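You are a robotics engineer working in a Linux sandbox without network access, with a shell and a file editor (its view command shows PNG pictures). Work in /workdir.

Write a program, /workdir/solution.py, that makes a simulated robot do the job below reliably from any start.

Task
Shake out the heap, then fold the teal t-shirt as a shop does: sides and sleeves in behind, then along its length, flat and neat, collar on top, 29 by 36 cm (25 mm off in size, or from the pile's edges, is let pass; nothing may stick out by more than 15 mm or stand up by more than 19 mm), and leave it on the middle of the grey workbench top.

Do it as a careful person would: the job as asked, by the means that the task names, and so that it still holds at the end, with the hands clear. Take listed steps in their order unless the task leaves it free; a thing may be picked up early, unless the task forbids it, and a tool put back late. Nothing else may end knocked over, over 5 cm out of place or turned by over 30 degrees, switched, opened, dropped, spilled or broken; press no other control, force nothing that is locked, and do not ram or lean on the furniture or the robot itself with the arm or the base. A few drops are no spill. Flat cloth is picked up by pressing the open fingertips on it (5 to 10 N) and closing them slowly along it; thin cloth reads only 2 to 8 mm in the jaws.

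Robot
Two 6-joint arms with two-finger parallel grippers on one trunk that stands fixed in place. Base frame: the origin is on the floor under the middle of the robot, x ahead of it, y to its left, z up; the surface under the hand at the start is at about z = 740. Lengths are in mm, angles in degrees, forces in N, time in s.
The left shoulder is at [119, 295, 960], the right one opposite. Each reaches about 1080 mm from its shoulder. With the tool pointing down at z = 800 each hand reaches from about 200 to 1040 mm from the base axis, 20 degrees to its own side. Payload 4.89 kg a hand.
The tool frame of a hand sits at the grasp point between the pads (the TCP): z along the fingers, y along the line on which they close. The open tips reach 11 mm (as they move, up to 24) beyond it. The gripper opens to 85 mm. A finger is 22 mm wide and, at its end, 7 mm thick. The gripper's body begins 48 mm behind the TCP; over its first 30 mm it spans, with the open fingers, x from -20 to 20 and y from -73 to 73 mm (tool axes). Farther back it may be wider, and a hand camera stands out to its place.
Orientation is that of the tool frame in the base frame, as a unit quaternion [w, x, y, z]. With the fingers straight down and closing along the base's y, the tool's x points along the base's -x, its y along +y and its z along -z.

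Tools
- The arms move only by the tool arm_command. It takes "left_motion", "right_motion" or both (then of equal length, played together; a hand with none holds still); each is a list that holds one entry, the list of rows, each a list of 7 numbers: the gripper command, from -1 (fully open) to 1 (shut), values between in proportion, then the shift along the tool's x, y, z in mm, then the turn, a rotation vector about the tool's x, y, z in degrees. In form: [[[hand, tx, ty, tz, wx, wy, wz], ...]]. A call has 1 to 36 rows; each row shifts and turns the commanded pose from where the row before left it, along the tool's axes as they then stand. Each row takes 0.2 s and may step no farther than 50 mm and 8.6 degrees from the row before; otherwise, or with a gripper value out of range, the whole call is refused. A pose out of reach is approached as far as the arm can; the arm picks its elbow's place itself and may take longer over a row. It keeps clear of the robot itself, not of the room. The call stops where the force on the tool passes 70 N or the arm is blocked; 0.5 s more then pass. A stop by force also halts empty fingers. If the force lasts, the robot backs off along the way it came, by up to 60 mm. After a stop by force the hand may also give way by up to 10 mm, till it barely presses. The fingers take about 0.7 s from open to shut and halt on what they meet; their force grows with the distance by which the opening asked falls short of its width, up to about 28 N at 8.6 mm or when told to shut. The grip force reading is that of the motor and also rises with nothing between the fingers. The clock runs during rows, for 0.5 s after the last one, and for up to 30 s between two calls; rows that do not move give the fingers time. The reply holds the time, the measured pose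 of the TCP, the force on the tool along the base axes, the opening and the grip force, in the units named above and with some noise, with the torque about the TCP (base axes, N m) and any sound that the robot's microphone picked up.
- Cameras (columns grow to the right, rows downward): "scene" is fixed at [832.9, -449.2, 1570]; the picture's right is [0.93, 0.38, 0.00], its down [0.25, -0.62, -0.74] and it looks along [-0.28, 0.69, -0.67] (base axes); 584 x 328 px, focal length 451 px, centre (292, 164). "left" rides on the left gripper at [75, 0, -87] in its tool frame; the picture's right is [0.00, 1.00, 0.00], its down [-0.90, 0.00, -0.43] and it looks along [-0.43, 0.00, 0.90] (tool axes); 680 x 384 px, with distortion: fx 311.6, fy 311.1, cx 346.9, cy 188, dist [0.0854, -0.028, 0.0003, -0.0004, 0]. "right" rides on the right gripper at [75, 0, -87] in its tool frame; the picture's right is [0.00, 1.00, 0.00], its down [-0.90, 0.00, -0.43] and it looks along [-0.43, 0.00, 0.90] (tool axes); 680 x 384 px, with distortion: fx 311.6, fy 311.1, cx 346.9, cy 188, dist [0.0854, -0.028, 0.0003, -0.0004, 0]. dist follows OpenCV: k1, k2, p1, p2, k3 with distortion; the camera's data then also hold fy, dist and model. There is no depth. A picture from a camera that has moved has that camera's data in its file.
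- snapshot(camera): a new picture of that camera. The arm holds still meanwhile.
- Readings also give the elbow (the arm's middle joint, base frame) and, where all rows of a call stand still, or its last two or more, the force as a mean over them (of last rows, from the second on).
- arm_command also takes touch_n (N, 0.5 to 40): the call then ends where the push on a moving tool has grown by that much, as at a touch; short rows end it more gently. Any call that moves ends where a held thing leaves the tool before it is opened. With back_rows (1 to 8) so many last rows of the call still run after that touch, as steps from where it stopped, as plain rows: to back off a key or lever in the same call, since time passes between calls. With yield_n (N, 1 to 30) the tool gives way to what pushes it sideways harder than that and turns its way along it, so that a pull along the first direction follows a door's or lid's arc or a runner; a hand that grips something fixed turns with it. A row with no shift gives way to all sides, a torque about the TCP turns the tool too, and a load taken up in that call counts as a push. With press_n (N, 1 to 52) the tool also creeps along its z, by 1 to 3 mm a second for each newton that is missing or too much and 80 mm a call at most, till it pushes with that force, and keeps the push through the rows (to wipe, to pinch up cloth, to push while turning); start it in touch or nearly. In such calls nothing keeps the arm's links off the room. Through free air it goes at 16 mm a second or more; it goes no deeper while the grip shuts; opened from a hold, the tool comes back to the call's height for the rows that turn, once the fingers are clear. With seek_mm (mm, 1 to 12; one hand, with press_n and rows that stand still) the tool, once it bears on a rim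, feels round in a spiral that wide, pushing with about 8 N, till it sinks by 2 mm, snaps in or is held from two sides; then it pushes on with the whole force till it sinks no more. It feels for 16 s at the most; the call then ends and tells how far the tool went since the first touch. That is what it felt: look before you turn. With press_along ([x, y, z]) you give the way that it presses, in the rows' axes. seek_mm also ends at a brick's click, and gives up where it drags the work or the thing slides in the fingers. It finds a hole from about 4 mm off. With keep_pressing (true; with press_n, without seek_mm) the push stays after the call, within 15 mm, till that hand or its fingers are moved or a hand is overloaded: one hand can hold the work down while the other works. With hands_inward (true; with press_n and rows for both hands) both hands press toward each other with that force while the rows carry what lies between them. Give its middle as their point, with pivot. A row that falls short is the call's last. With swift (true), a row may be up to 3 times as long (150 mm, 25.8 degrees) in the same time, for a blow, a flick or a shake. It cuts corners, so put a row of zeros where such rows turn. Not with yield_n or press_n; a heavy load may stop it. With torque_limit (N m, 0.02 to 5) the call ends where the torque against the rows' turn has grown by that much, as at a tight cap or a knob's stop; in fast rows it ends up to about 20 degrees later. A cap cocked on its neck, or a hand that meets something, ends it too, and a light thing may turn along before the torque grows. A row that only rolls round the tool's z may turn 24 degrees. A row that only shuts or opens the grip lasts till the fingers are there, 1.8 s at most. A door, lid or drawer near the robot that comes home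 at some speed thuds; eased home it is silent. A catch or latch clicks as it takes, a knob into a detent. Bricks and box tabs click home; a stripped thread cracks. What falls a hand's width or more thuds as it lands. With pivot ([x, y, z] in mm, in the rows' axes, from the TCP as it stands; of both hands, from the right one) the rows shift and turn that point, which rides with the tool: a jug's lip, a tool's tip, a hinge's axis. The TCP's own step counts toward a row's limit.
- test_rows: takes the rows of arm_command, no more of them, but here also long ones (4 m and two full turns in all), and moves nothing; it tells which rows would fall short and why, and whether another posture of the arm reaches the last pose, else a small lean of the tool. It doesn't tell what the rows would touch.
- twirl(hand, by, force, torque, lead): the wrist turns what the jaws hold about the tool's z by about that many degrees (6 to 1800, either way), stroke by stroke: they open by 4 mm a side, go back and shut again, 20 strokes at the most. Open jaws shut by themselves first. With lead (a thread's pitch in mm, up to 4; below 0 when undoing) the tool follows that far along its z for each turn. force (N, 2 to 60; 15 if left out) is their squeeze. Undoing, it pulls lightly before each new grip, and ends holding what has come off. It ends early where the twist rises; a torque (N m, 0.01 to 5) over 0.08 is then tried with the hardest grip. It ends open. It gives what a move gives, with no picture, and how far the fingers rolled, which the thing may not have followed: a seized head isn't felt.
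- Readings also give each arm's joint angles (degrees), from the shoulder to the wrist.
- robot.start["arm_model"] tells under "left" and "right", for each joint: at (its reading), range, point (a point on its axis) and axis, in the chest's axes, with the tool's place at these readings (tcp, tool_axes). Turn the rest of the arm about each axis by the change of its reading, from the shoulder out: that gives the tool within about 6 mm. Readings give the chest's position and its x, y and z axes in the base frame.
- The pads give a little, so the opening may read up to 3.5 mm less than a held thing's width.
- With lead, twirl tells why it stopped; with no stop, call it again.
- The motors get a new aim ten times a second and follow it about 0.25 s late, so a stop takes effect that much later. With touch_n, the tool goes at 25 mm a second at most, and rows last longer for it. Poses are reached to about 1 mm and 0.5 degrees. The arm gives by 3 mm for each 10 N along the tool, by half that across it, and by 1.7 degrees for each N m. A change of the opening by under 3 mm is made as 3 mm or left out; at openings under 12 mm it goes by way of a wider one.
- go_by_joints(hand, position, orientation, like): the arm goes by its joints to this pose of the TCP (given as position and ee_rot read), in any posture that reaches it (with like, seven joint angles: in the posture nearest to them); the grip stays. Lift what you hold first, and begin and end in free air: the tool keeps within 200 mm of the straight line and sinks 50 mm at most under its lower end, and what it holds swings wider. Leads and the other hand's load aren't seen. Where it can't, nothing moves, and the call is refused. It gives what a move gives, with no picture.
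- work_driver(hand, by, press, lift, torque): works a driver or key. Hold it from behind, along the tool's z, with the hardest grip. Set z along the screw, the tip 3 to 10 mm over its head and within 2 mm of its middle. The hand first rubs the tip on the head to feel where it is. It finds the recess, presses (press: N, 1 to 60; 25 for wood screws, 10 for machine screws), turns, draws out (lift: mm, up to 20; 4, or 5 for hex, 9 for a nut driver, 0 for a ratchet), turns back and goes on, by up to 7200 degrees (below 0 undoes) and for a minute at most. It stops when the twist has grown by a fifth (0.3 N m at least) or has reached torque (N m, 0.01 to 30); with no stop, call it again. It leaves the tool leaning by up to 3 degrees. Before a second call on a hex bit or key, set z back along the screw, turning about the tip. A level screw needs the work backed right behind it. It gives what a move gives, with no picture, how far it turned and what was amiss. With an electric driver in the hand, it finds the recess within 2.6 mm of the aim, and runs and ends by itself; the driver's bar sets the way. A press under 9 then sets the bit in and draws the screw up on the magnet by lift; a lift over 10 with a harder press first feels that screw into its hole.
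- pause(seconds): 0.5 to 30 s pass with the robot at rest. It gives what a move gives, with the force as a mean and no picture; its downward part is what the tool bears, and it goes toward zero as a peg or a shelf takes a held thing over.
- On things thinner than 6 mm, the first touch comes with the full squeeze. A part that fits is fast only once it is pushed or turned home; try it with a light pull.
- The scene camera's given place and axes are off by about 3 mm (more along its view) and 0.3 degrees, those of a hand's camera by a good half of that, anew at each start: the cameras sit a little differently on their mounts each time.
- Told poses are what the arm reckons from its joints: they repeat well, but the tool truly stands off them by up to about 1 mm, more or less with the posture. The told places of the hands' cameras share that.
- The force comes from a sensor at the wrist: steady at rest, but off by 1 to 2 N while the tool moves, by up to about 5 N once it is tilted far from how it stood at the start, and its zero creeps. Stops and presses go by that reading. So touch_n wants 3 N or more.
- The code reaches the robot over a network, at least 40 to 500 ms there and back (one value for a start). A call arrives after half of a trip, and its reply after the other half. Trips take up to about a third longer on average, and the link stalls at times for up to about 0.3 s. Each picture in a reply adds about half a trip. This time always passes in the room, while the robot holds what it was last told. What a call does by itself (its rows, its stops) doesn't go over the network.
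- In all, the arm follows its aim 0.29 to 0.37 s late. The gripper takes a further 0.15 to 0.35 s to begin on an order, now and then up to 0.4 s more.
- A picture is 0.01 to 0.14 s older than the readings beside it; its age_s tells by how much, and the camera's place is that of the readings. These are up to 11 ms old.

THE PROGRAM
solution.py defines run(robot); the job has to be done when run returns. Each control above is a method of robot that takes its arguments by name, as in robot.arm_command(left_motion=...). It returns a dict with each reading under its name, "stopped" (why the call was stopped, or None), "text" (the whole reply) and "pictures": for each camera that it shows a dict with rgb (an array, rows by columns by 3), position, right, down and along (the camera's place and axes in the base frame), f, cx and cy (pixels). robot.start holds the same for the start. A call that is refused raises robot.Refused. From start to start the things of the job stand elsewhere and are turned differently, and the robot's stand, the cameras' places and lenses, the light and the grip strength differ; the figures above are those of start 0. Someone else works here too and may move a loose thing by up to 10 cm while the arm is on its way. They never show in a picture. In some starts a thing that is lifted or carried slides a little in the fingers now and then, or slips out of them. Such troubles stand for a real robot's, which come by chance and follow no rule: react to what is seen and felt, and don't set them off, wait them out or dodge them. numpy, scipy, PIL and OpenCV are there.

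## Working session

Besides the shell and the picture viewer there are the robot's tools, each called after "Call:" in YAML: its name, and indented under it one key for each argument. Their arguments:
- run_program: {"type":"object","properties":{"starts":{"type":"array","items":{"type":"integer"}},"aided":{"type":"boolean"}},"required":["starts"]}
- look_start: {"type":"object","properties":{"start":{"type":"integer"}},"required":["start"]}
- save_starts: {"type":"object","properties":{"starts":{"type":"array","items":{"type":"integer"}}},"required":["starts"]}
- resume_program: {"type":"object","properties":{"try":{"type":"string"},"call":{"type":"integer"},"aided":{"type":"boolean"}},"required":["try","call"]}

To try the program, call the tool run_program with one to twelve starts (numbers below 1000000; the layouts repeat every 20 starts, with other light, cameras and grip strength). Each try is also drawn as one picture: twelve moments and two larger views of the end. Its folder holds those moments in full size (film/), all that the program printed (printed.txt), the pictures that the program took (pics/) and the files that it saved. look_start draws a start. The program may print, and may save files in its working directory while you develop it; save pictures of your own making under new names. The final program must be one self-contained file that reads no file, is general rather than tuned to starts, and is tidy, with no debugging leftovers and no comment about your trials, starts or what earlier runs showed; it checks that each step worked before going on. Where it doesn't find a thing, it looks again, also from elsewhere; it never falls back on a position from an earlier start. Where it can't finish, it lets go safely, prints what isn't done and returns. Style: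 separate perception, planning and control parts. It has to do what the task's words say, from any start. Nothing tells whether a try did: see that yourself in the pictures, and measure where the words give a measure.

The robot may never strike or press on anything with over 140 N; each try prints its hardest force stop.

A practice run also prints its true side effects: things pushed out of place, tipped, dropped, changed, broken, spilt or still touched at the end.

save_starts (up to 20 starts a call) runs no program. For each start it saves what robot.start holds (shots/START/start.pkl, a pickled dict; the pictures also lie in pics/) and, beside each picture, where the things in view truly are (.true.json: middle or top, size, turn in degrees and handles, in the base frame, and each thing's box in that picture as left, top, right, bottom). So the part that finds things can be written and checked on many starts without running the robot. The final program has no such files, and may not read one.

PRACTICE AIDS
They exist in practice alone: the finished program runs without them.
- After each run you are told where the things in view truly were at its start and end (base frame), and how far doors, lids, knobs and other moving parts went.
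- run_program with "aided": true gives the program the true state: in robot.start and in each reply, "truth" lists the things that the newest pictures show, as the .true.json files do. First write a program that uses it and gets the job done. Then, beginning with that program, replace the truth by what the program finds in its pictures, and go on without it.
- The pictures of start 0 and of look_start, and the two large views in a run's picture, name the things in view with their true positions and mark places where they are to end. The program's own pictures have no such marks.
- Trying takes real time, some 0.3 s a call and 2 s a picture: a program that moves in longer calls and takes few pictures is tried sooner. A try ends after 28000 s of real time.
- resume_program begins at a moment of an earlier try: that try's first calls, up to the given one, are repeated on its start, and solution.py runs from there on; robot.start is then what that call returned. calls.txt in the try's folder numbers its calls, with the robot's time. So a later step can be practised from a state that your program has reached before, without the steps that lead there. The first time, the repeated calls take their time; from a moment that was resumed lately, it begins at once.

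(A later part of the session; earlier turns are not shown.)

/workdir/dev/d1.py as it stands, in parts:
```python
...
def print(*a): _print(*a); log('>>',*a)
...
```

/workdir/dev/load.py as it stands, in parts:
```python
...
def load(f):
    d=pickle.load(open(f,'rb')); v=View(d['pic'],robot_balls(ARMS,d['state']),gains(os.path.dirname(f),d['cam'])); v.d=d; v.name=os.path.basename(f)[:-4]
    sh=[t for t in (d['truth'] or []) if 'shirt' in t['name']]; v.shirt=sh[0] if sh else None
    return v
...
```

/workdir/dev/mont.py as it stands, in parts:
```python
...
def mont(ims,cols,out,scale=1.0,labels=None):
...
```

```bash
cd /workdir/runs; ls 019_start14 | head -80 | tr '\n' ' '; echo; cat 019_start14/printed.txt | tail -20; grep -h SHAPE 019_start*/log.txt | cut -c1-260; cd ../dev; python - <<'E'
import pickle,glob
f=sorted(glob.glob('/workdir/runs/019_start14/s*.pkl'))[-1]
d=pickle.load(open(f,'rb'))
for t in d['truth']: print(t)
E
```

```text
bench.pkl calls.txt film film.png log.txt pics printed.txt s002_left.pkl s003_right.pkl s004_scene.pkl s008_right.pkl s011_right.pkl s016_right.pkl s018_right.pkl s027_left.pkl s028_right.pkl s029_scene.pkl s038_left.pkl s039_right.pkl s040_scene.pkl s050_left.pkl s051_right.pkl s052_scene.pkl s059_left.pkl s060_right.pkl s061_scene.pkl s068_left.pkl s069_right.pkl s070_scene.pkl s077_left.pkl s078_right.pkl s079_scene.pkl s081_left.pkl s082_right.pkl solution.py 
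Shaking the shirt out
Laying the shirt out by one side
Laying the shirt out by one side
Folding the second side in behind
Tucking the hem end under
Folding along the length
None
SHAPE stage 3 widths [290, 290, 290, 286, 290] len 680 out 12 angle 90 mid [618. 462.] | true sides [661. 291. 647. 282.] top 771 hem from top [[-77.0, -690.0], [85.0, -681.0]] z [742. 741. 741. 745.]
SHAPE stage 4 widths [322, 304, 294, 290, 296] len 534 out 22 angle 90 mid [620. 522.] | true sides [504. 290. 485. 284.] top 780 hem from top [[-119.0, -415.0], [127.0, -453.0]] z [742. 741. 741. 744.]
SHAPE stage 5 widths [316, 318, 322, 328, 292] len 348 out 14 angle 90 mid [609. 216.] | true sides [318. 306. 296. 284.] top 788 hem from top [[-100.0, -104.0], [138.0, -98.0]] z [767. 756. 749. 762.]
SHAPE stage 3 widths [298, 288, 286, 286, 288] len 678 out 7 angle 90 mid [623. 450.] | true sides [660. 294. 641. 278.] top 768 hem from top [[-64.0, -680.0], [95.0, -662.0]] z [742. 742. 741. 750.]
SHAPE stage 4 widths [326, 294, 290, 290, 290] len 546 out 44 angle 91 mid [622. 501.] | true sides [495. 301. 500. 280.] top 781 hem from top [[-88.0, -389.0], [184.0, -442.0]] z [742. 756. 741. 750.]
SHAPE stage 5 widths [302, 315, 324, 344, 320] len 376 out 15 angle 88 mid [632. 185.] | true sides [320. 300. 324. 304.] top 790 hem from top [[-118.0, -73.0], [168.0, -78.0]] z [742. 757. 752. 759.]
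SHAPE stage 3 widths [282, 286, 288, 288, 288] len 682 out 16 angle 91 mid [694. 501.] | true sides [670. 277. 654. 256.] top 773 hem from top [[-88.0, -689.0], [73.0, -677.0]] z [742. 747. 741. 745.]
SHAPE stage 4 widths [314, 295, 290, 292, 290] len 537 out 16 angle 90 mid [694. 560.] | true sides [494. 283. 486. 271.] top 781 hem from top [[-111.0, -445.0], [89.0, -435.0]] z [741. 759. 741. 745.]
SHAPE stage 5 widths [322, 326, 333, 324, 302] len 353 out 22 angle 89 mid [690. 253.] | true sides [325. 310. 304. 281.] top 786 hem from top [[-102.0, -126.0], [85.0, -147.0]] z [758. 764. 755. 765.]
SHAPE stage 3 widths [276, 282, 282, 286, 286] len 676 out 8 angle 91 mid [682. 353.] | true sides [655. 276. 645. 278.] top 772 hem from top [[-77.0, -678.0], [69.0, -673.0]] z [745. 741. 741. 746.]
SHAPE stage 4 widths [298, 288, 288, 290, 292] len 546 out 9 angle 92 mid [678. 404.] | true sides [510. 275. 485. 286.] top 787 hem from top [[-68.0, -406.0], [125.0, -415.0]] z [743. 751. 741. 746.]
SHAPE stage 5 widths [292, 298, 304, 324, 326] len 362 out 14 angle 91 mid [692.  91.] | true sides [314. 287. 299. 326.] top 782 hem from top [[-67.0, -74.0], [126.0, -109.0]] z [743. 770. 747. 757.]
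{'name': 'middle of the grey workbench top', 'top': [755.0, 310.0, 740.0], 'size': [700.0, 700.0], 'yaw': -90.0}
{'name': 'teal t-shirt', 'centre': [685.0, 226.0, 754.0], 'corners': [[532.0, 76.0, 755.0], [842.0, 89.0, 767.0], [846.0, 393.0, 746.0], [565.0, 399.0, 757.0]], 'top_z': 786.0, 'own_corners': [[588.0, 306.0, 758.0], [775.0, 281.0, 764.0], [655.0, 300.0, 755.0], [725.0, 293.0, 765.0]], 'lies_open': 0.32, 'neck': [687.0, 414.0, 742.0]}
{'name': 'washing basket', 'centre': [722.0, -97.0, 775.0], 'size': [300.0, 232.0, 70.0], 'yaw': 160.0, 'tilt': 0, 'foot_top_z': [740.0, 810.0]}
```

```bash
cd /workdir/dev; cat x1.py; cat hmap.py; cat load.py; cat planshow.py; cat fitshow.py; tail -30 results.txt | cut -c1-250
```

```text
import json,glob
def next_case():
    lines=open('/workdir/dev/queue.txt').read().strip().split('\n')
    open('/workdir/dev/queue.txt','w').write('\n'.join(lines[1:])+'\n')
    return eval('dict(%s)'%lines[0])
def saved_views(run,names,arms,gains):
    out=[]
    for n in names:
        d=pickle.load(open('/workdir/runs/%s/%s.pkl'%(run,n),'rb')); out.append(View(d['pic'],robot_balls(arms,d['state']),gains[d['cam']]))
    return out
class X(Job):
    def restore(s,run):
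        *e,things,s.rig.gains=pickle.load(open('/workdir/runs/%s/bench.pkl'%run,'rb')); s.bench=Bench(*e); s.bench.things=things
    def pinch(s,spots,opening=PINCH_OPENING,other={},skew=45,near_yaw=70,above=4,force=7):
        rig,b=s.rig,s.bench
        poses=pinch_poses(s.arms,b,spots,opening,near_yaw,skew)
        if poses is None: raise Mishap('unreachable pinch')
        log('pinch',{h:p.round().tolist() for h,p in poses.items()})
        down={h:raised(p,above) for h,p in poses.items()}
        legs=s.travel({**{h:raised(p,70) for h,p in poses.items()},**other})
        for leg in legs: leg.update({h:[*leg[h],opening] for h in poses})
        rig.move(*legs,{**{h:raised(p,12) for h,p in down.items()},'speed':60},down)
        s.arrived(down)
        for _ in range(3):
            if all(rig.force(h)[2]>2.5 for h in poses): break
            rig.move({**{h:raised(rig.pose(h),-0.5) for h in poses},'rows':2},press_n=force)
        rise=tip_depth(0)-tip_depth(opening); P={h:rig.pose(h) for h in poses}
        rig.move({**{h:raised(P[h],-0.4) for h in P},'rows':2},{**{h:[*raised(P[h],rise),SHUT] for h in P},'rows':4},press_n=force)
        weak=[h for h in P if rig.readings[h+'_grasp_force']<12]
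        if weak and s.C.get('regrip'):
            rig.move({**{h:[*raised(rig.pose(h),1),14] for h in weak},'rows':3},{**{h:[*raised(rig.pose(h),1.5),SHUT] for h in weak},'rows':3})
        s.holding(poses)
    def fold_length(s,strip):
        rig,b,C=s.rig,s.bench,s.C; p=strip.place; v=strip.top-C.get('top',350)
        mid=(strip.side_at(1,v)+strip.side_at(-1,v))/2
        own={side:vec(mid+side*C['u'],v) for side in(-1,1)}
        sides=dict(zip(HANDS,sorted(own,key=lambda k:-p.at(*own[k])[0])))
        if C.get('single'): sides={'left':sides['left']}
        spots={h:Spot(p.at(*own[k]),p.angle) for h,k in sides.items()}
        s.pinch(spots,opening=C.get('open',48),near_yaw=0,above=4,force=C.get('force',7),skew=C.get('skew',45),other={} if len(sides)==2 else air_poses(s.arms,{'right':vec(450,-250,1200)},{'right':180}))
        H=C.get('H',345); e=C.get('e',3); va=v+C.get('go',340); v1=va-C.get('back',370)
        steps=[(v+3,35),(v+(va-v)*0.1,100),(v+(va-v)*0.5,H*0.75),(va,H),(va-50,H-25),(va-200,170),(v1+50,60),(v1+15,30),(v1,24)]
        tips=[{h:vec(*p.at(own[k][0]+k*e*min(z/100,1),w)+vec(C.get('dx',-50)*np.clip((i-1)/2,0,1),0),b.top+z) for h,k in sides.items()} for i,(w,z) in enumerate(steps)]
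        f,g=C.get('up',45),C.get('down',45); speeds=[35,f,f,f,g,g,g,min(g,45),20]
        if 'tilt' in C:
            P=s.poses(); legs=[]
            for t,(w,z),sp in zip(tips,steps,speeds):
                leg={h:tip_pose(t[h],P[h][3:5]-k*p.axes[0]*C['tilt']*np.clip((z-30)/70,0,1),P[h][5],SHUT) for h,k in sides.items()}
                log('   ',{h:(q.round().tolist(),s.arms[h].reaches(q)) for h,q in leg.items()},len(leg)>1 and round(clearance(s.arms,leg)))
                legs.append({**leg,'speed':sp})
        else: legs=s.carry(tips,speeds)
        if C.get('peek'): rig.move(*legs[:4]); rig.view('scene'); legs=legs[4:]
        rig.move(*legs); s.holding(sides); s.release(list(sides),30)
    def report(s,angle):
        layout=s.look(18); o=s.measure(layout,angle,'PILE'); w=o.sides[1]-o.sides[0]
        sh=s.robot.shirt(); c=np.array(sh['corners'])[:,:2] if sh else None
        line='%s | widths %s len %.0f mid %s'%(s.C,[int(np.median(a)) for a in np.array_split(w,5)],o.length,o.middle.round())
        if sh: line+=' | true sides %s top %d hem %.0f'%(np.linalg.norm(c-np.roll(c,1,0),axis=1).round(),sh['top_z'],norm(np.subtract(*sh['own_corners'][:2])))
        print(line); open('/workdir/dev/results.txt','a').write(os.getcwd().split('/')[-1]+' '+line+'\n')
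        return o
def run(robot):
    s=X(Logged(robot)); s.C=next_case(); run_='011_start16'; s.restore(run_)
    layout=Layout(PlanView(saved_views(run_,['s067_left','s068_right','s069_scene'],s.arms,s.rig.gains),750),s.bench)
    strip=s.measure(layout,-89,'STRIP')
    s.fold_length(strip); o=s.report(strip.place.angle)
    if s.C.get('press'):
        for dv in (-110,0,110):
            pts={h:o.place.at(k*125,(o.top+o.bottom)/2+dv) for h,k in(('left',-1),('right',1))}
            if pts['left'][0]<pts['right'][0]: pts={'left':pts['right'],'right':pts['left']}
            poses=pinch_poses(s.arms,s.bench,{h:Spot(q,o.place.angle) for h,q in pts.items()},45,0,45)
            s.rig.move(*s.travel({h:raised(q,70) for h,q in poses.items()},45),{h:raised(q,8) for h,q in poses.items()})
            s.rig.move({**{h:raised(s.rig.pose(h),-0.5) for h in HANDS},'rows':6},press_n=25)
            s.rig.move(s.lift(HANDS,70))
        s.report(strip.place.angle)
"""hmap.py out files... (groups separated by ,) : plane sweep height map of the pile"""
from load import *
def heights(vs,c,half=230,cell=1.5,zs=np.arange(738,800,1.5),win=13):
    ax=np.arange(half,-half,-cell); G=np.stack(np.meshgrid(c[0]+ax,c[1]+ax,indexing='ij'),-1)
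    gray=[np.log(v.rgb.mean(-1)+5) for v in vs]; cost=[]; col=[]
    for z in zs:
        P=np.dstack([G,np.full(G.shape[:2],z)]); F=[];W=[]
        for v,g in zip(vs,gray):
            px=v.project(P); f=cv2.remap(g,px,None,cv2.INTER_CUBIC); f=cv2.GaussianBlur(f,(0,0),1.0)-cv2.GaussianBlur(f,(0,0),6)
            F.append(f/np.sqrt(cv2.GaussianBlur(f*f,(0,0),win/2)+2e-5)); W.append(cv2.remap(v.free.astype(np.float32),px,None,cv2.INTER_LINEAR))
        s=sum(F[i]*F[j]*W[i]*W[j] for i in range(len(F)) for j in range(i)); n=sum(W[i]*W[j] for i in range(len(F)) for j in range(i))
        cost.append(cv2.GaussianBlur(s,(0,0),win/2)/(cv2.GaussianBlur(n,(0,0),win/2)+0.1))
    cost=ndimage.gaussian_filter1d(np.array(cost),1,axis=0); H=zs[cost.argmax(0)]
    P=np.dstack([G,ndimage.median_filter(H,9)]); px=vs[0].project(P)
    return G,H,cost.max(0),cv2.remap(vs[0].rgb,px,None,cv2.INTER_LINEAR),cv2.remap(vs[0].tealness().astype(np.float32),px,None,cv2.INTER_LINEAR)>0.5
if __name__=='__main__':
    ims=[]
    for g in ' '.join(sys.argv[2:]).split(','):
        vs=[load(f) for f in g.split()]; sh=vs[0].shirt; G,H,q,rgb,m=heights(vs,sh['centre'])
        im=cv2.applyColorMap(np.clip((H-740)*255/50,0,255).astype(np.uint8),cv2.COLORMAP_JET); im[~m]=0; im[q<0.25]//=3
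        print(sh['top_z'],np.percentile(H[m&(q>0.25)]-740,[5,25,50,75,95,99]))
        ims+=[np.clip(rgb[...,::-1]*1.4,0,255).astype(np.uint8),im]
    mont(ims[::2]+ims[1::2],len(ims)//2,sys.argv[1],1.5)
import sys,pickle,glob,time,os; sys.path.insert(0,'/workdir/dev')
from sol import *; from mont import mont
_s=pickle.load(open('/workdir/shots/0/start.pkl','rb'))
ARMS={h:Arm(h,_s['arm_model'][h],np.array(_s['chest position'])) for h in HANDS}
GAINS={}
def gains(run,cam):
    k=(run.split('start')[-1],cam)
    if k not in GAINS:
        f=sorted(glob.glob(run+'/s[0-9]*%s.pkl'%cam))[0]; d=pickle.load(open(f,'rb'))
        GAINS[k]=d['gains'] if d.get('gains') is not None else View(d['pic'],robot_balls(ARMS,d['state'])).grey_gains(vec(700,250),740)
    return GAINS[k]
def load(f):
    d=pickle.load(open(f,'rb')); v=View(d['pic'],robot_balls(ARMS,d['state']),gains(os.path.dirname(f),d['cam'])); v.d=d; v.name=os.path.basename(f)[:-4]
    sh=[t for t in (d['truth'] or []) if 'shirt' in t['name']]; v.shirt=sh[0] if sh else None
    return v
def groups(run):
    """snapshots with consecutive call numbers"""
    out=[];last=-9
    for f in sorted(glob.glob(run+'/s[0-9]*.pkl')):
        k=int(os.path.basename(f)[1:4])
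        if k!=last+1: out.append([])
        out[-1].append(f); last=k
    return out
def picture(pl): return np.ascontiguousarray(np.clip(pl.merge([v.rgb[...,::-1] for v in pl.views]),0,255).astype(np.uint8))
def poly(im,pts,col,closed=True): cv2.polylines(im,[np.round(to_cell(np.array(pts))*8).astype(np.int32)],closed,col,1,cv2.LINE_AA,3)
def dot(im,p,col,r=3,txt=None):
    c=tuple(np.round(to_cell(np.array(p,float))).astype(int).tolist()); cv2.circle(im,c,r,col,-1)
    if txt: cv2.putText(im,txt,(c[0]+4,c[1]-4),0,0.45,col,1)
def truth_marks(im,sh):
    if sh:
        for p,t in zip(sh['own_corners']+[sh['neck']],['A','B','S','T','N']): dot(im,p[:2],(0,0,255),2,t)
"""planshow.py out cols scale run:group ... : plan views (cropped round the cloth) with truth marks"""
from load import *
ims=[];labs=[]
for a in sys.argv[4:]:
    run,g=a.split(':'); base=run; run='/workdir/runs/'+run; G=[x for x in groups(run) if len(x)>=3]; vs=[]
    for f in G[int(g)]:
        d=pickle.load(open(f,'rb')); v=View(d['pic'],robot_balls(ARMS,d['state'])); v.rgb*=np.float32(v.grey_gains(vec(700,250),740)); vs.append(v)
    sh=[t for t in (d['truth'] or []) if 'shirt' in t['name']]
    pl=PlanView(vs,758); im=picture(pl); m=pl.cloth(); truth_marks(im,sh[0] if sh else None)
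    c=to_cell(GRID[m].mean(0)).astype(int); r=int(max(110,np.abs(to_cell(GRID[m])-c).max()+10))
    g=im.astype(np.float32); g=np.clip((g-40)*1.7,0,255).astype(np.uint8)
    ims.append(np.pad(g,((r,r),(r,r),(0,0)))[c[1]:c[1]+2*r,c[0]:c[0]+2*r]); labs.append(a)
mont(ims,int(sys.argv[2]),sys.argv[1],float(sys.argv[3]),labs)
"""fitshow.py out cols scale run:groups ... : plan views with the pattern fit and the chosen hold"""
from load import *
def draw_fit(im,p,col):
    full=np.vstack([HALF_OUTLINE,HALF_OUTLINE[::-1]*(-1,1)])
    for a,b in zip(full,np.roll(full,1,0)):
        if a[1]>p.pattern.high and b[1]>p.pattern.high or a[1]<p.pattern.low and b[1]<p.pattern.low: continue
        a=vec(a[0],np.clip(a[1],p.pattern.low,p.pattern.high)); b=vec(b[0],np.clip(b[1],p.pattern.low,p.pattern.high))
        poly(im,[p.at(*a),p.at(*b)],col,False)
def bench_of(run):
    if not os.path.exists(run+'/bench.pkl'): run=sorted(glob.glob('/workdir/runs/*_start%s/bench.pkl'%run.split('start')[-1]))[-1][:-10]
    d=pickle.load(open(run+'/bench.pkl','rb')); b=Bench(*d[:5]); b.things=d[5]; return b
def one(fs,name):
    vs=[load(f) for f in fs]; vs.sort(key=lambda v:not v.on_hand); pl=PlanView(vs,745); im=picture(pl); b=bench_of(os.path.dirname(fs[0]))
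    t=time.time(); l=Layout(pl,b); sh=[v.shirt for v in vs if v.shirt]
    if l.score:
        M=l.matched; hold=choose_side_hold(l,ARMS,[]) if l.known else None
        spots=hold.spots if hold else choose_tips(l,ARMS,[]) if l.share>0.3 else None
        print(name,'sh %.2f'%l.share,'sc %.0f/%.0f ang %.0f'%(l.score,l.rival,l.whole.angle),'pr %.0f'%l.print_area,' '.join('%s %.1f/%.1f'%(k[:4],M[k,-1],M[k,1]) for k in SEAMS),'flat',[k for k in(-1,1) if l.side_is_flat(k)],'folded',folded_side(l),'hold',hold and (hold.side,hold.on_line),'top',sh and sh[-1]['top_z'],'t %.1f'%(time.time()-t))
        if l.known: draw_fit(im,l.top,(0,255,255)); draw_fit(im,l.bottom,(0,200,255))
        for h,s in (spots or {}).items(): dot(im,s.point,(255,0,255) if hold else (255,128,0),4,h[0].upper())
    truth_marks(im,sh[-1] if sh else None)
    c=np.round(to_cell(vec(b.far,b.left))).astype(int); return np.ascontiguousarray(im[c[1]:c[1]+345,c[0]:c[0]+390])
if __name__=='__main__':
    ims=[];lab=[]
    for a in sys.argv[4:]:
        r,g=a.split(':')
        for run in sorted(glob.glob('/workdir/runs/'+r)):
            G=groups(run)
            if g in'*+': G=[x for x in G if len(x)>=3][g=='+':]
            for k in (range(len(G)) if g in'*+' else map(int,g.split(','))):
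                if k>=len(G): continue
                lab.append(run.split('/')[-1].replace('start','')+' '+os.path.basename(G[k][0])[:4]); ims.append(one(G[k],lab[-1]))
    mont(ims,int(sys.argv[2]),sys.argv[1],float(sys.argv[3]),lab)
012_start16 {'u': 105, 'up': 130, 'down': 130, 'skew': 45, 'press': 1} | widths [306, 323, 340, 360, 378] len 351 mid [697. 283.] | true sides [381. 313. 286. 296.] top 786 hem 333
012_start16 {'u': 105, 'up': 130, 'down': 130, 'skew': 45, 'press': 1} | widths [306, 320, 341, 359, 380] len 346 mid [698. 285.] | true sides [384. 313. 292. 294.] top 782 hem 335
013_start16 {'u': 75, 'up': 130, 'down': 130, 'skew': 45} | widths [290, 298, 312, 324, 332] len 346 mid [704. 282.] | true sides [302. 327. 315. 287.] top 786 hem 247
014_start16 {'u': 75, 'up': 45, 'down': 45, 'skew': 45} | widths [292, 300, 310, 328, 332] len 350 mid [704. 278.] | true sides [302. 336. 306. 286.] top 789 hem 227
015_start16 {'u': 55, 'tilt': 0} | widths [260, 276, 314, 302, 304] len 348 mid [656. 277.] | true sides [312. 314. 293. 234.] top 787 hem 165
016_start16 {'u': 0, 'single': 1, 'tilt': 0, 'peek': 1} | widths [192, 221, 249, 258, 246] len 310 mid [664. 249.] | true sides [256. 256. 126. 339.] top 810 hem 176
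017_start16 {'u': 90, 'tilt': 0, 'e': -20} | widths [270, 282, 298, 322, 330] len 348 mid [648. 280.] | true sides [294. 315. 302. 257.] top 783 hem 164
```

```bash
cd /workdir/dev; for k in 0 1 3 4 14; do ls ../runs/019_start$k/s*.pkl | tail -5 | xargs -n1 basename | tr '\n' ' '; echo; done; R=../runs; python hmap.py /tmp/h.png $R/019_start14/s077_left.pkl $R/019_start14/s078_right.pkl $R/019_start14/s081_left.pkl $R/019_start14/s082_right.pkl , $(ls $R/019_start0/s*.pkl | tail -5 | grep -v scene) , $(ls $R/019_start1/s*.pkl | tail -5| grep -v scene) , $(ls $R/019_start2/s*.pkl | tail -5| grep -v scene)
```

```text
s103_left.pkl s104_right.pkl s105_scene.pkl s107_left.pkl s108_right.pkl 
s089_left.pkl s090_right.pkl s091_scene.pkl s093_left.pkl s094_right.pkl 
s123_right.pkl s124_scene.pkl s134_left.pkl s135_right.pkl s136_scene.pkl 
s123_right.pkl s124_scene.pkl s134_left.pkl s135_right.pkl s136_scene.pkl 
s077_left.pkl s078_right.pkl s079_scene.pkl s081_left.pkl s082_right.pkl 
786.0 [-2.   1.  17.5 28.  43.  55. ]
788.0 [-0.5 10.  20.5 31.  46.  49. ]
790.0 [-2.   2.5 11.5 22.  34.  47.5]
782.0 [-2.   5.5 14.5 20.5 34.  37. ]
```

View /tmp/h.png

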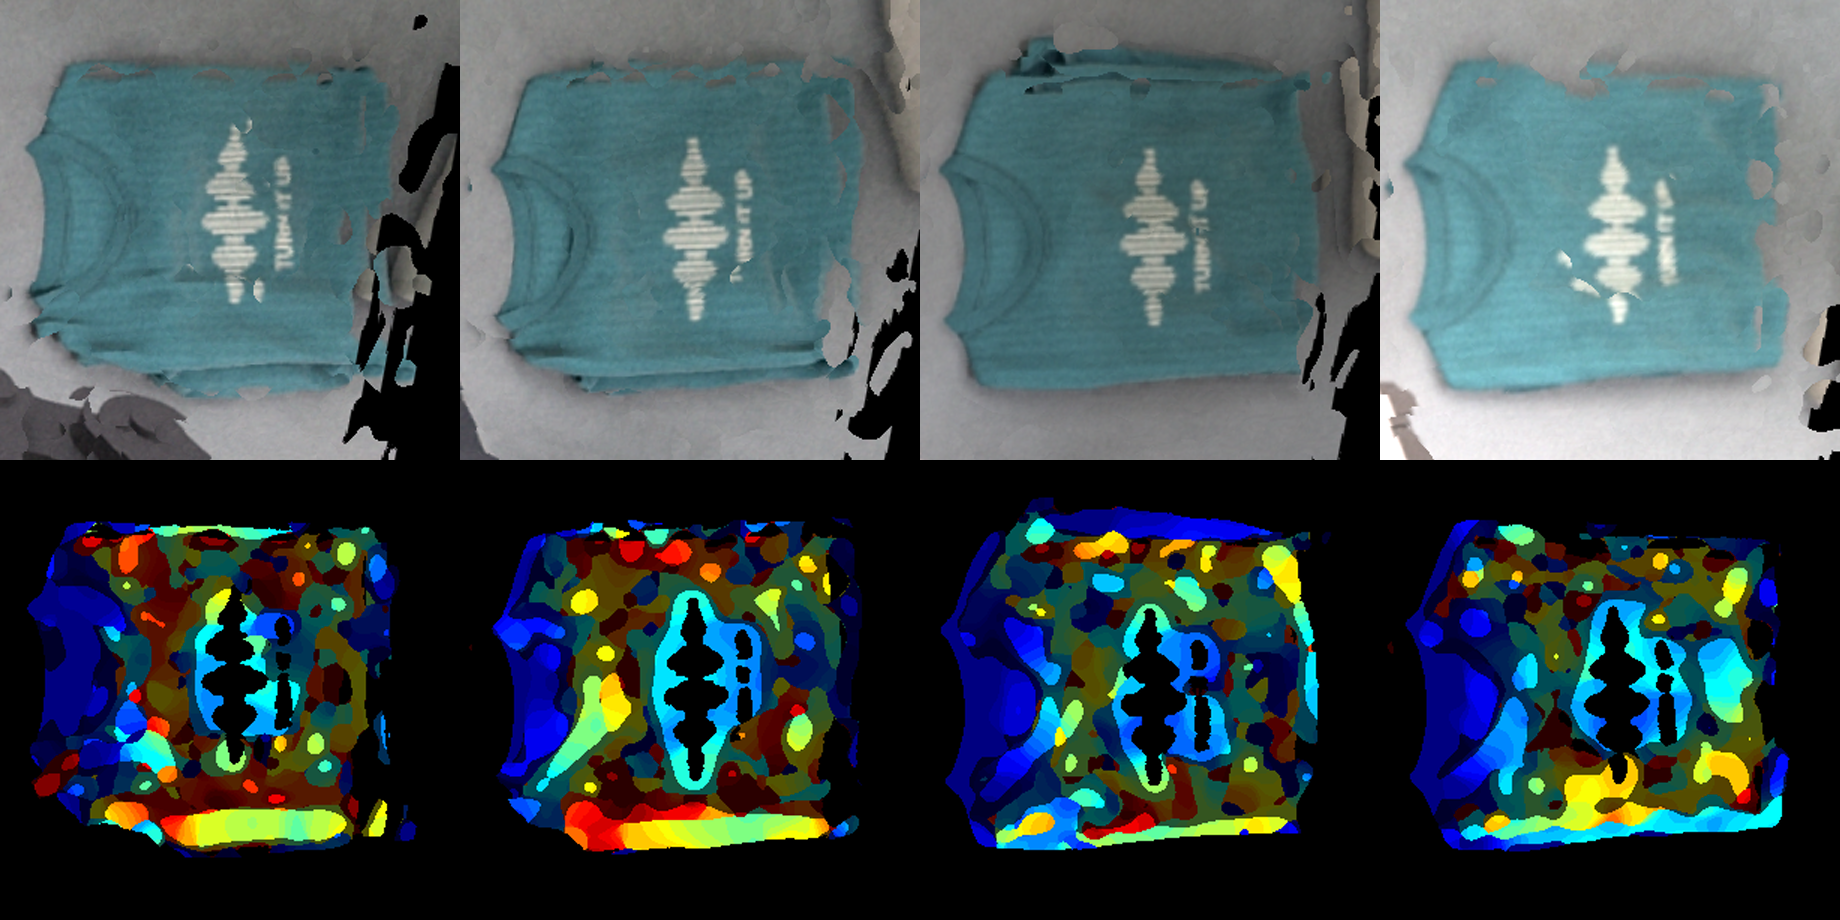

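```bash
cd /workdir/runs; for r in 006* 007* 008* 009* 010* 011*; do echo "$r: $(grep -hE 'PILE|STRIP' $r/log.txt | cut -c1-150 | tail -2 | tr '\n' ' ')"; done; cd ../dev; grep -n "def fold_length" -A28 sol_007.py | cut -c1-200; grep -n "def " e4.py e5.py | head -30
```

```text
006_start0: 
006_start1: 
006_start2: 
006_start3: 
006_start4: 
006_start5: 
007_start0: 
007_start1: 
007_start2: 
007_start3: 
007_start4: 
007_start5: 
008_start0: 
009_start1: 
010_start0: 
010_start1: 
010_start2: 
011_start13: STRIP width 308 length 679 out 39 angle -94 [660. 267.] sides [88. 38.] print 1412.5 PILE width 368 length 374 out 22 angle -91 [789. 162.] sides [50. 44.] print 2662.5 
011_start14: STRIP width 298 length 678 out 7 angle -90 [723. 429.] sides [30. 10.] print 5218.75 PILE width 332 length 356 out 14 angle -86 [563. 349.] sides [46. 32.] print 2787.5 
011_start16: STRIP width 288 length 680 out 10 angle -89 [700. 393.] sides [16. 16.] print 4700.0 PILE width 322 length 352 out 19 angle -90 [590. 318.] sides [34. 32.] print 4625.0 
011_start18: 
011_start20: STRIP width 298 length 681 out 10 angle -90 [573. 441.] sides [18. 14.] print 3537.5 PILE width 352 length 350 out 15 angle -90 [583. 304.] sides [22. 48.] print 5006.25 
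011_start7: 
952:    def fold_length(s,layout,before):
953-        rig,b=s.rig,s.bench
954-        keep=np.abs(before.own(layout.points)[:,0])<125
955-        p=before.refined(layout.points[keep],layout.normals[keep],(12,9))
956-        edges={k:[layout.edge_along(p.at(k*FOLD_U,v),k*p.axes[0],70) for v in range(30,620,60)] for k in(-1,1)}; log('edges',edges)
957-        mid=np.median([(a-c)/2 for a,c in zip(edges[1],edges[-1]) if a is not None and c is not None] or [0])
958-        own={'right':vec(mid+108,shoulder_height(108)-26),'left':vec(mid-108,shoulder_height(108)-26)}
959-        s.pinch({h:Spot(p.at(*q),p.angle) for h,q in own.items()},opening=48,near_yaw=0,skew=45)
960-        yaws={h:rig.pose(h)[5] for h in HANDS}; v0=own['left'][1]
961-        target=vec(b.near+360,b.middle[1]-25); D=float(p.own(target)[1]-106)
962-        high=START%2==0; H=290 if high else 125; short=175 if high else 35
963-        def at(v,z,lean=0):
964-            P={h:air_pose(s.arms[h],vec(*p.at(q[0],v),b.top+z),yaws[h],p.up*lean) for h,q in own.items()}
965-            if any(q is None for q in P.values()): P=air_poses(s.arms,{h:vec(*p.at(q[0],v),b.top+z) for h,q in own.items()},yaws)
966-            log('  at',round(v),z,{h:q.round().tolist() for h,q in P.items()},'clear',round(clearance(s.arms,P)))
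967-            return P
968-        log('LENGTH high',high,'D',D)
969-        rig.move({**at(v0-10,70),'speed':40},{**at(v0,130),'speed':40},{**at(v0+D-short,H),'speed':40})
970-        for cam in('scene','left','right'): view=rig.view(cam); plan=PlanView([view],b.top+6) if cam=='scene' else plan
971-        sh=s.robot.shirt(); m=plan.cloth()
972-        q=p.own(GRID[m]); q=q[np.abs(q[:,0]-mid)<110]; seen=np.percentile(q[:,1],0.3) if len(q) else None
973-        hem=float(np.mean(p.own(np.array(sh['own_corners'])[:2,:2])[:,1])-10) if sh else D
974-        log('hem seen',seen,'truth',hem)
975-        end=hem+586-v0
976-        if high: rig.move({**at(hem+290,H),'speed':45})
977-        else: rig.move({**at(hem+330,H),'speed':45})
978-        rig.view('scene')
979-        rig.move({**at(end+110,130 if high else 105,10),'speed':45},{**at(end+20,62,20),'speed':40},{**at(end,46,25),'speed':20})
980-        rig.view('scene')
e4.py:7:    def __init__(s,robot):
e4.py:9:    def poses(s): return {h:s.rig.pose(h) for h in HANDS}
e4.py:10:    def travel(s,goal,opening=None):
e4.py:13:    def arrived(s,goal,within=15):
e4.py:16:    def survey(s):
e4.py:29:    def look(s,height=5):
e4.py:35:    def yaws(s): return {h:float(np.clip(s.rig.pose(h)[5],-70,100)) for h in HANDS}
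e4.py:36:    def holding(s,hands):
e4.py:39:    def pinch(s,spots,opening=PINCH_OPENING,other={},skew=45,near_yaw=70,above=4):
e4.py:65:    def release(s,hands,opening=35):
e4.py:68:    def line(s,x,z,ys,yaws,least=0):
e4.py:70:    def lift(s,hands,h=60):
e4.py:72:    def set_down(s):
e4.py:82:    def shake_out(s,spots):
e4.py:103:    def stretch(s,x,z,middle,gap,yaws):
e4.py:121:    def lay_near(s,ys,yaws,depth,exact):
e4.py:130:    def spread(s,gap):
e4.py:135:    def farthest(s,y,yaw,most=32):
e4.py:138:    def lay_away(s,ys,yaws,depth):
e4.py:146:    def lay_z(s,ys,yaws,depth):
e4.py:154:    def relay(s,layout,hold,face_up):
e4.py:166:    def carry(s,tips,speeds):
e4.py:171:    def tuck(s,layout,side,spots):
e4.py:180:    def fold_length(s,strip):
e4.py:197:    def inspect(s,o):
e4.py:201:    def measure(s,layout,angle,name):
e4.py:203:    def run(s):
e4.py:237:def run(robot):
e5.py:4:def run(robot):
e5.py:7:    def rows(h,path):grep: 008_start0/log.txt: No such file or directory
grep: 009_start1/log.txt: No such file or directory
```

```bash
cd /workdir/runs; grep -l "LENGTH" */log.txt; ls 010_start0 010_start1 008_start0 009_start1| tr '\n' ' '; grep -h -A14 "LENGTH" 007*/log.txt 010*/log.txt | cut -c1-220 | head -90
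```

```text
007_start0/log.txt
011_start13/log.txt
011_start14/log.txt
011_start16/log.txt
011_start20/log.txt
008_start0: calls.txt film film.png printed.txt solution.py  009_start1: calls.txt film film.png printed.txt solution.py  010_start0: calls.txt film film.png log.txt pics printed.txt solution.py tests.pkl  010_start1: calls.txt film film.png log.txt pics printed.txt solution.py tests.pkl LENGTH high True D 394.2161336886867
  at 604 70 {'right': [553.0, 135.0, 810.0, 0.0, 0.0, -1.0], 'left': [769.0, 129.0, 810.0, 0.0, -0.0, -1.0]} clear 26
  at 614 130 {'right': [553.0, 125.0, 870.0, 0.0, 0.0, -1.0], 'left': [769.0, 119.0, 870.0, 0.0, -0.0, -1.0]} clear 27
  at 833 290 {'right': [547.0, -95.0, 1030.0, 0.0, 0.0, -1.0], 'left': [763.0, -100.0, 1030.0, 6.0, -5.0, -1.0]} clear 24
  #69 [2596 +35] t=194.2 (+3.3, 11 rows)  L [762, -101, 1026] F[0.1, 1.0, -0.9] w3.6 g28 R [548, -96, 1027] F[0.0, 0.7, -0.7] w3.1 g28 
  #70 snap scene oc [[605, 364, 762], [749, 356, 759], [607, -80, 929], [618, -24, 867]] neck [654, -118, 984] open 0.41 top 1026
  #71 snap left oc [[605, 364, 762], [749, 356, 759], [607, -78, 929], [604, -41, 860]] neck [654, -118, 984] open 0.41 top 1026
  #72 snap right oc [[605, 364, 762], [749, 356, 759], [607, -78, 929], [604, -41, 860]] neck [654, -118, 984] open 0.41 top 1026
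hem seen 374.8090364411921 truth 364.86351038094017
  at 655 290 {'right': [552.0, 83.0, 1030.0, 0.0, 0.0, -1.0], 'left': [768.0, 77.0, 1030.0, 0.0, -0.0, -1.0]} clear 29
  #73 [2624 +16] t=197.3 (+3.1, 4 rows)  L [768, 78, 1030] F[-0.5, 0.4, -0.3] w3.6 g28 R [552, 85, 1030] F[-0.2, 0.5, -0.4] w3.1 g28 
  #74 snap scene oc [[605, 364, 762], [749, 356, 759], [727, 107, 864], [521, 105, 845]] neck [658, 62, 988] open 0.29 top 1029
  at 447 130 {'right': [558.0, 291.0, 870.0, 2.0, -7.0, -1.0], 'left': [774.0, 285.0, 870.0, -0.0, -10.0, -1.0]} clear 33
  at 357 62 {'right': [560.0, 381.0, 802.0, 14.0, 4.0, -1.0], 'left': [776.0, 375.0, 802.0, -1.0, -20.0, -1.0]} clear 79
  at 337 46 {'right': [561.0, 401.0, 786.0, 18.0, 6.0, -1.0], 'left': [777.0, 395.0, 786.0, -1.0, -25.0, -1.0]} clear 86
```

```bash
cd /workdir/dev; ls ../runs/007_start0/s0[6-9]*.pkl ../runs/007_start0/film | tr '\n' ' '; python - <<'E'
from load import *
R='/workdir/runs/007_start0/'
fs=sorted(glob.glob(R+'s0[6-9]*.pkl'))[-16:]
ims=[];labs=[]
for f in fs:
    d=pickle.load(open(f,'rb')); ims.append(cv2.resize(np.ascontiguousarray(d['pic']['rgb'][...,::-1]),(680,384))); labs.append(os.path.basename(f))
mont(ims,4,'/tmp/m.png',0.7,labs)
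E
```

```text
../runs/007_start0/s063_left.pkl ../runs/007_start0/s064_right.pkl ../runs/007_start0/s065_scene.pkl ../runs/007_start0/s070_scene.pkl ../runs/007_start0/s071_left.pkl ../runs/007_start0/s072_right.pkl ../runs/007_start0/s074_scene.pkl ../runs/007_start0/s076_scene.pkl ../runs/007_start0/s079_left.pkl ../runs/007_start0/s080_right.pkl ../runs/007_start0/s081_scene.pkl  ../runs/007_start0/film: 00_0s.png 01_22s.png 02_41s.png 03_56s.png 04_75s.png 05_89s.png 06_108s.png 07_124s.png 08_154s.png 09_178s.png 10_198s.png 11_208s.png 
```

View /tmp/m.png

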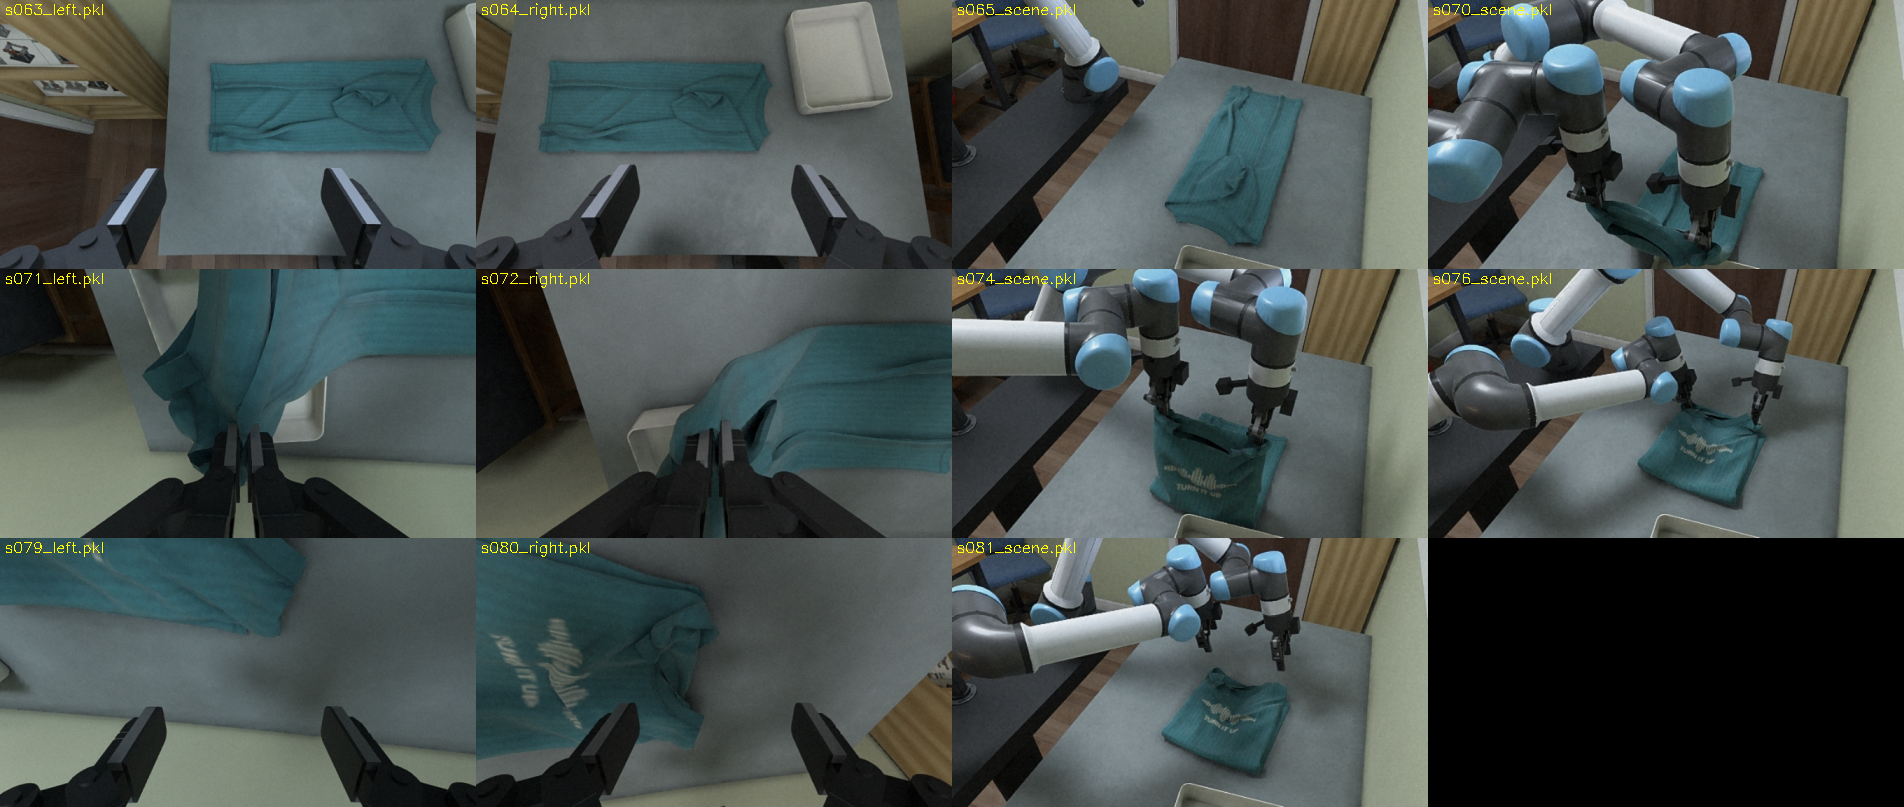

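```bash
cd /workdir/dev; python t13.py '019*' 2>&1 | cut -c1-230; grep -hE "^(>>|LOOK|HOLD)" ../runs/019_start4/log.txt ../runs/019_start3/log.txt | cut -c1-170
```

```text
/019_start0 52 HOLD 1 True { [171, 630],  [156, 30]} face up False [ 40. 535.   0.] [600.  | [[152, 144, 132, 116, 100, None], [None, None, None, None, None, 214]] hem [222. -76.] N [-20. 648.]
/019_start0 63 HOLD 1 True { [138, 620],  [141, 16]} face up False [ 17. 505.   0.] [600.  | [[138, 139, 145, 141, 145, 143], [None, None, None, None, None, None]] hem [-62. 219.] N [ -8. 658.]
/019_start0 75 HOLD 1 True { [148, 623],  [148, 19]} face up True [ 20. 515.   0.] [600. 1 | [[None, None, None, None, None, None], [162, 165, 166, 164, 165, 163]] hem [-226.   97.] N [  4. 659.]
/019_start0 85 >> Folding the second side in behind | [[127, 120, 120, 118, 123, 123], [167, 169, 171, 171, 166, 166]] hem [-53. 109.] N [ -0. 656.]
/019_start1 50 HOLD 1 True { [149, 616],  [156, 41]} face up False [ 42. 517.   0.] [606.  | [[148, 150, 163, 144, 147, 141], [None, None, None, None, None, None]] hem [-82. 228.] N [-12. 661.]
/019_start1 61 HOLD 1 True { [147, 627],  [145, 16]} face up True [ 17. 514.   0.] [606. 1 | [[None, None, None, None, None, 213], [158, 155, 156, 161, 162, 161]] hem [-241.  107.] N [  2. 662.]
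/019_start1 70 >> Folding the second side in behind | [[122, 120, 118, 117, 120, 113], [175, 174, 168, 170, 169, 169]] hem [-38. 121.] N [ -0. 656.]
019_start14 50 HOLD 1 True { [147, 615],  [147, 32]} face up True [ 32. 514.   0.] [669. 1 | [[None, None, None, None, None, None], [151, 154, 156, 155, 154, 150]] hem [-226.   82.] N [ -5. 662.]
019_start14 59 >> Folding the second side in behind | [[122, 122, 126, 126, 128, 123], [155, 162, 163, 161, 164, 163]] hem [-70.  90.] N [  0. 656.]
/019_start2 91 HOLD 1 True { [130, 605],  [154, 26]} face up True [ 30. 501.   0.] [661. - | [[None, None, None, None, None, 188], [164, 166, 166, 164, 164, 163]] hem [-235.   99.] N [  8. 663.]
/019_start2 101 >> Folding the second side in behind | [[116, 117, 117, 119, 125, 118], [158, 159, 164, 165, 164, 163]] hem [-54.  92.] N [  0. 656.]
/019_start3 87 HOLD 1 True { [159, 633],  [160, 47]} face up True [ 47. 526.   0.] [664.   | [[None, 205, 162, None, 165, None], [None, None, None, None, 208, 195]] hem [-66.  99.] N [ 49. 657.]
/019_start4 51 HOLD 1 True { [153, 619],  [154, 33]} face up True [ 33. 520.   0.] [703.   | [[None, None, None, None, None, 211], [180, 178, 171, 168, 166, 164]] hem [-214.  109.] N [ 10. 663.]
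/019_start4 63 HOLD -1 True { [-139, 627],  [-149, 13]} face up True [ 14. 507.   1.] [703 | [[178, 176, 174, 172, 152, 156], [None, None, None, None, None, None]] hem [-121.  225.] N [ -5. 658.]
/019_start4 75 HOLD 1 True { [150, 625],  [150, 20]} face up True [ 20. 517.   0.] [703.   | [[None, None, None, None, None, 213], [174, 173, 171, 169, 170, 167]] hem [-208.  109.] N [  5. 663.]
/019_start4 87 HOLD -1 True { [-141, 629],  [-148, 15]} face up True [ 16. 509.   1.] [703 | [[168, 191, 184, 180, 161, 159], [None, None, None, None, None, None]] hem [-128.  232.] N [ -8. 660.]
/019_start4 98 HOLD 1 True { [149, 626],  [148, 15]} face up True [ 16. 515.   0.] [703.   | [[None, None, None, None, None, 207], [164, 164, 169, 173, 175, 175]] hem [-217.   78.] N [ 11. 659.]
/019_start4 110 HOLD -1 True { [-139, 624],  [-146, 13]} face up True [ 14. 507.   1.] [703 | [[168, 171, 169, 175, 158, 157], [None, None, None, None, None, None]] hem [-94. 232.] N [ -8. 661.]
/019_start4 122 HOLD 1 True { [149, 625],  [149, 16]} face up True [ 17. 516.   0.] [703.   | [[None, None, None, None, None, 215], [177, 173, 170, 170, 172, 168]] hem [-212.  101.] N [ 11. 663.]
/019_start4 134 HOLD -1 True { [-137, 632],  [-147, 12]} face up True [ 14. 506.   1.] [703 | [[182, 175, 177, 176, 156, 156], [None, None, None, None, None, None]] hem [-124.  232.] N [ -6. 660.]
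>> Shaking the shirt out
LOOK share 0.68 score 1286 rival 303 angle 43 print 0 hem 0.0/0.2 side 0.0/1.0 cuff 0.1/1.0 shoulder 0.8/1.0 neck 1.0/1.0
>> Laying the shirt out by one side
HOLD 1 False {'left': [148.0, 621.0], 'right': [236.0, 17.0]} face up False [ 17. 525.   0.] [703.  82.]
LOOK share 0.84 score 1602 rival 683 angle 98 print 2350 hem 1.0/1.0 side 0.3/1.0 cuff 0.0/1.0 shoulder 0.2/1.0 neck 1.0/1.0
>> Laying the shirt out by one side
HOLD 1 True {'left': [153.0, 619.0], 'right': [154.0, 33.0]} face up True [ 33. 520.   0.] [703.  82.]
LOOK share 0.80 score 1416 rival 685 angle 90 print 5438 hem 1.0/0.8 side 1.0/0.0 cuff 0.2/0.0 shoulder 0.7/0.3 neck 1.0/1.0
>> Laying the shirt out by one side
HOLD -1 True {'left': [-139.0, 627.0], 'right': [-149.0, 13.0]} face up True [ 14. 507.   1.] [703.  82.]
LOOK share 0.82 score 1668 rival 783 angle 91 print 5369 hem 0.8/1.0 side 0.0/1.0 cuff 0.0/1.0 shoulder 0.3/1.0 neck 1.0/1.0
>> Laying the shirt out by one side
HOLD 1 True {'left': [150.0, 625.0], 'right': [150.0, 20.0]} face up True [ 20. 517.   0.] [703.  82.]
LOOK share 0.79 score 1415 rival 698 angle 90 print 5475 hem 1.0/0.8 side 1.0/0.0 cuff 0.1/0.0 shoulder 0.6/0.3 neck 1.0/1.0
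>> Laying the shirt out by one side
HOLD -1 True {'left': [-141.0, 629.0], 'right': [-148.0, 15.0]} face up True [ 16. 509.   1.] [703.  82.]
LOOK share 0.84 score 1633 rival 723 angle 91 print 5512 hem 0.8/1.0 side 0.0/1.0 cuff 0.0/1.0 shoulder 0.2/1.0 neck 0.9/1.0
>> Laying the shirt out by one side
HOLD 1 True {'left': [149.0, 626.0], 'right': [148.0, 15.0]} face up True [ 16. 515.   0.] [703.  82.]
LOOK share 0.78 score 1419 rival 748 angle 93 print 5069 hem 1.0/0.7 side 1.0/0.0 cuff 0.2/0.0 shoulder 0.6/0.3 neck 1.0/1.0
>> Laying the shirt out by one side
HOLD -1 True {'left': [-139.0, 624.0], 'right': [-146.0, 13.0]} face up True [ 14. 507.   1.] [703.  82.]
LOOK share 0.82 score 1672 rival 789 angle 89 print 5719 hem 0.7/1.0 side 0.0/1.0 cuff 0.0/1.0 shoulder 0.3/1.0 neck 1.0/1.0
>> Laying the shirt out by one side
HOLD 1 True {'left': [149.0, 625.0], 'right': [149.0, 16.0]} face up True [ 17. 516.   0.] [703.  82.]
LOOK share 0.79 score 1386 rival 693 angle 91 print 5569 hem 1.0/0.8 side 1.0/0.0 cuff 0.0/0.0 shoulder 0.6/0.3 neck 1.0/1.0
>> Laying the shirt out by one side
HOLD -1 True {'left': [-137.0, 632.0], 'right': [-147.0, 12.0]} face up True [ 14. 506.   1.] [703.  82.]
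LOOK share 0.83 score 1660 rival 807 angle 92 print 5506 hem 0.8/1.0 side 0.0/1.0 cuff 0.0/1.0 shoulder 0.3/1.0 neck 1.0/1.0
>> the shirt is not folded neatly
>> Shaking the shirt out
>> That did not work: the trailing end does not show
LOOK share 0.17 score 376 rival 347 angle 27 print 0 hem 0.0/0.0 side 0.0/0.0 cuff 0.0/0.9 shoulder 0.0/0.9 neck 0.0/0.0
>> Shaking the shirt out
LOOK share 0.30 score 527 rival 429 angle 295 print 0 hem 0.2/0.0 side 1.0/0.0 cuff 0.0/0.0 shoulder 0.5/0.1 neck 0.6/1.0
>> Spreading the shirt by two tips
LOOK share 0.47 score 693 rival 678 angle 271 print 3050 hem 0.0/0.0 side 0.1/0.3 cuff 0.0/0.0 shoulder 0.2/0.5 neck 0.2/0.8
>> Spreading the shirt by two tips
LOOK share 0.61 score 750 rival 526 angle 89 print 2138 hem 0.9/0.5 side 0.0/0.0 cuff 0.0/0.0 shoulder 0.4/0.0 neck 0.2/0.0
>> Laying the shirt out by one side
HOLD -1 False {'left': [-91.0, 591.0], 'right': [-197.0, 28.0]} face up True [ 35. 465.   1.] [664.  88.]
LOOK share 0.51 score 867 rival 423 angle 114 print 1312 hem 0.7/0.8 side 0.0/0.8 cuff 0.0/0.7 shoulder 0.0/0.3 neck 0.0/0.0
>> Laying the shirt out by one side
HOLD 1 True {'left': [159.0, 633.0], 'right': [160.0, 47.0]} face up True [ 47. 526.   0.] [664.  88.]
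LOOK share 0.73 score 826 rival 574 angle 85 print 4781 hem 0.2/1.0 side 0.0/1.0 cuff 0.0/0.0 shoulder 0.0/0.1 neck 0.0/1.0
>> Laying the shirt out by one side
HOLD 1 False {'left': [101.0, 653.0], 'right': [145.0, 14.0]} face up True [ 20. 476.   0.] [664.  88.]
LOOK share 0.57 score 635 rival 359 angle 319 print 0 hem 0.4/0.0 side 1.0/0.1 cuff 0.0/0.5 shoulder 0.0/1.0 neck 0.0/0.5
>> Spreading the shirt by two tips
LOOK share 0.49 score 767 rival 559 angle 49 print 5044 hem 0.3/0.0 side 0.2/0.0 cuff 0.6/0.0 shoulder 1.0/0.2 neck 0.5/0.4
>> Laying the shirt out by one side
HOLD -1 False {'left': [-149.0, 620.0], 'right': [-33.0, 117.0]} face up True [110. 478.   1.] [664.  88.]
LOOK share 0.51 score 942 rival 692 angle 77 print 1706 hem 0.0/0.2 side 0.0/0.3 cuff 0.0/0.9 shoulder 0.0/1.0 neck 0.5/0.8
>> Laying the shirt out by one side
HOLD 1 False {'left': [150.0, 622.0], 'right': [51.0, 21.0]} face up True [ 67. 492.   0.] [664.  88.]
LOOK share 0.60 score 518 rival 393 angle 323 print 0 hem 0.2/0.0 side 0.7/0.0 cuff 0.0/0.6 shoulder 0.0/1.0 neck 0.1/0.6
>> the shirt is not folded neatly
```

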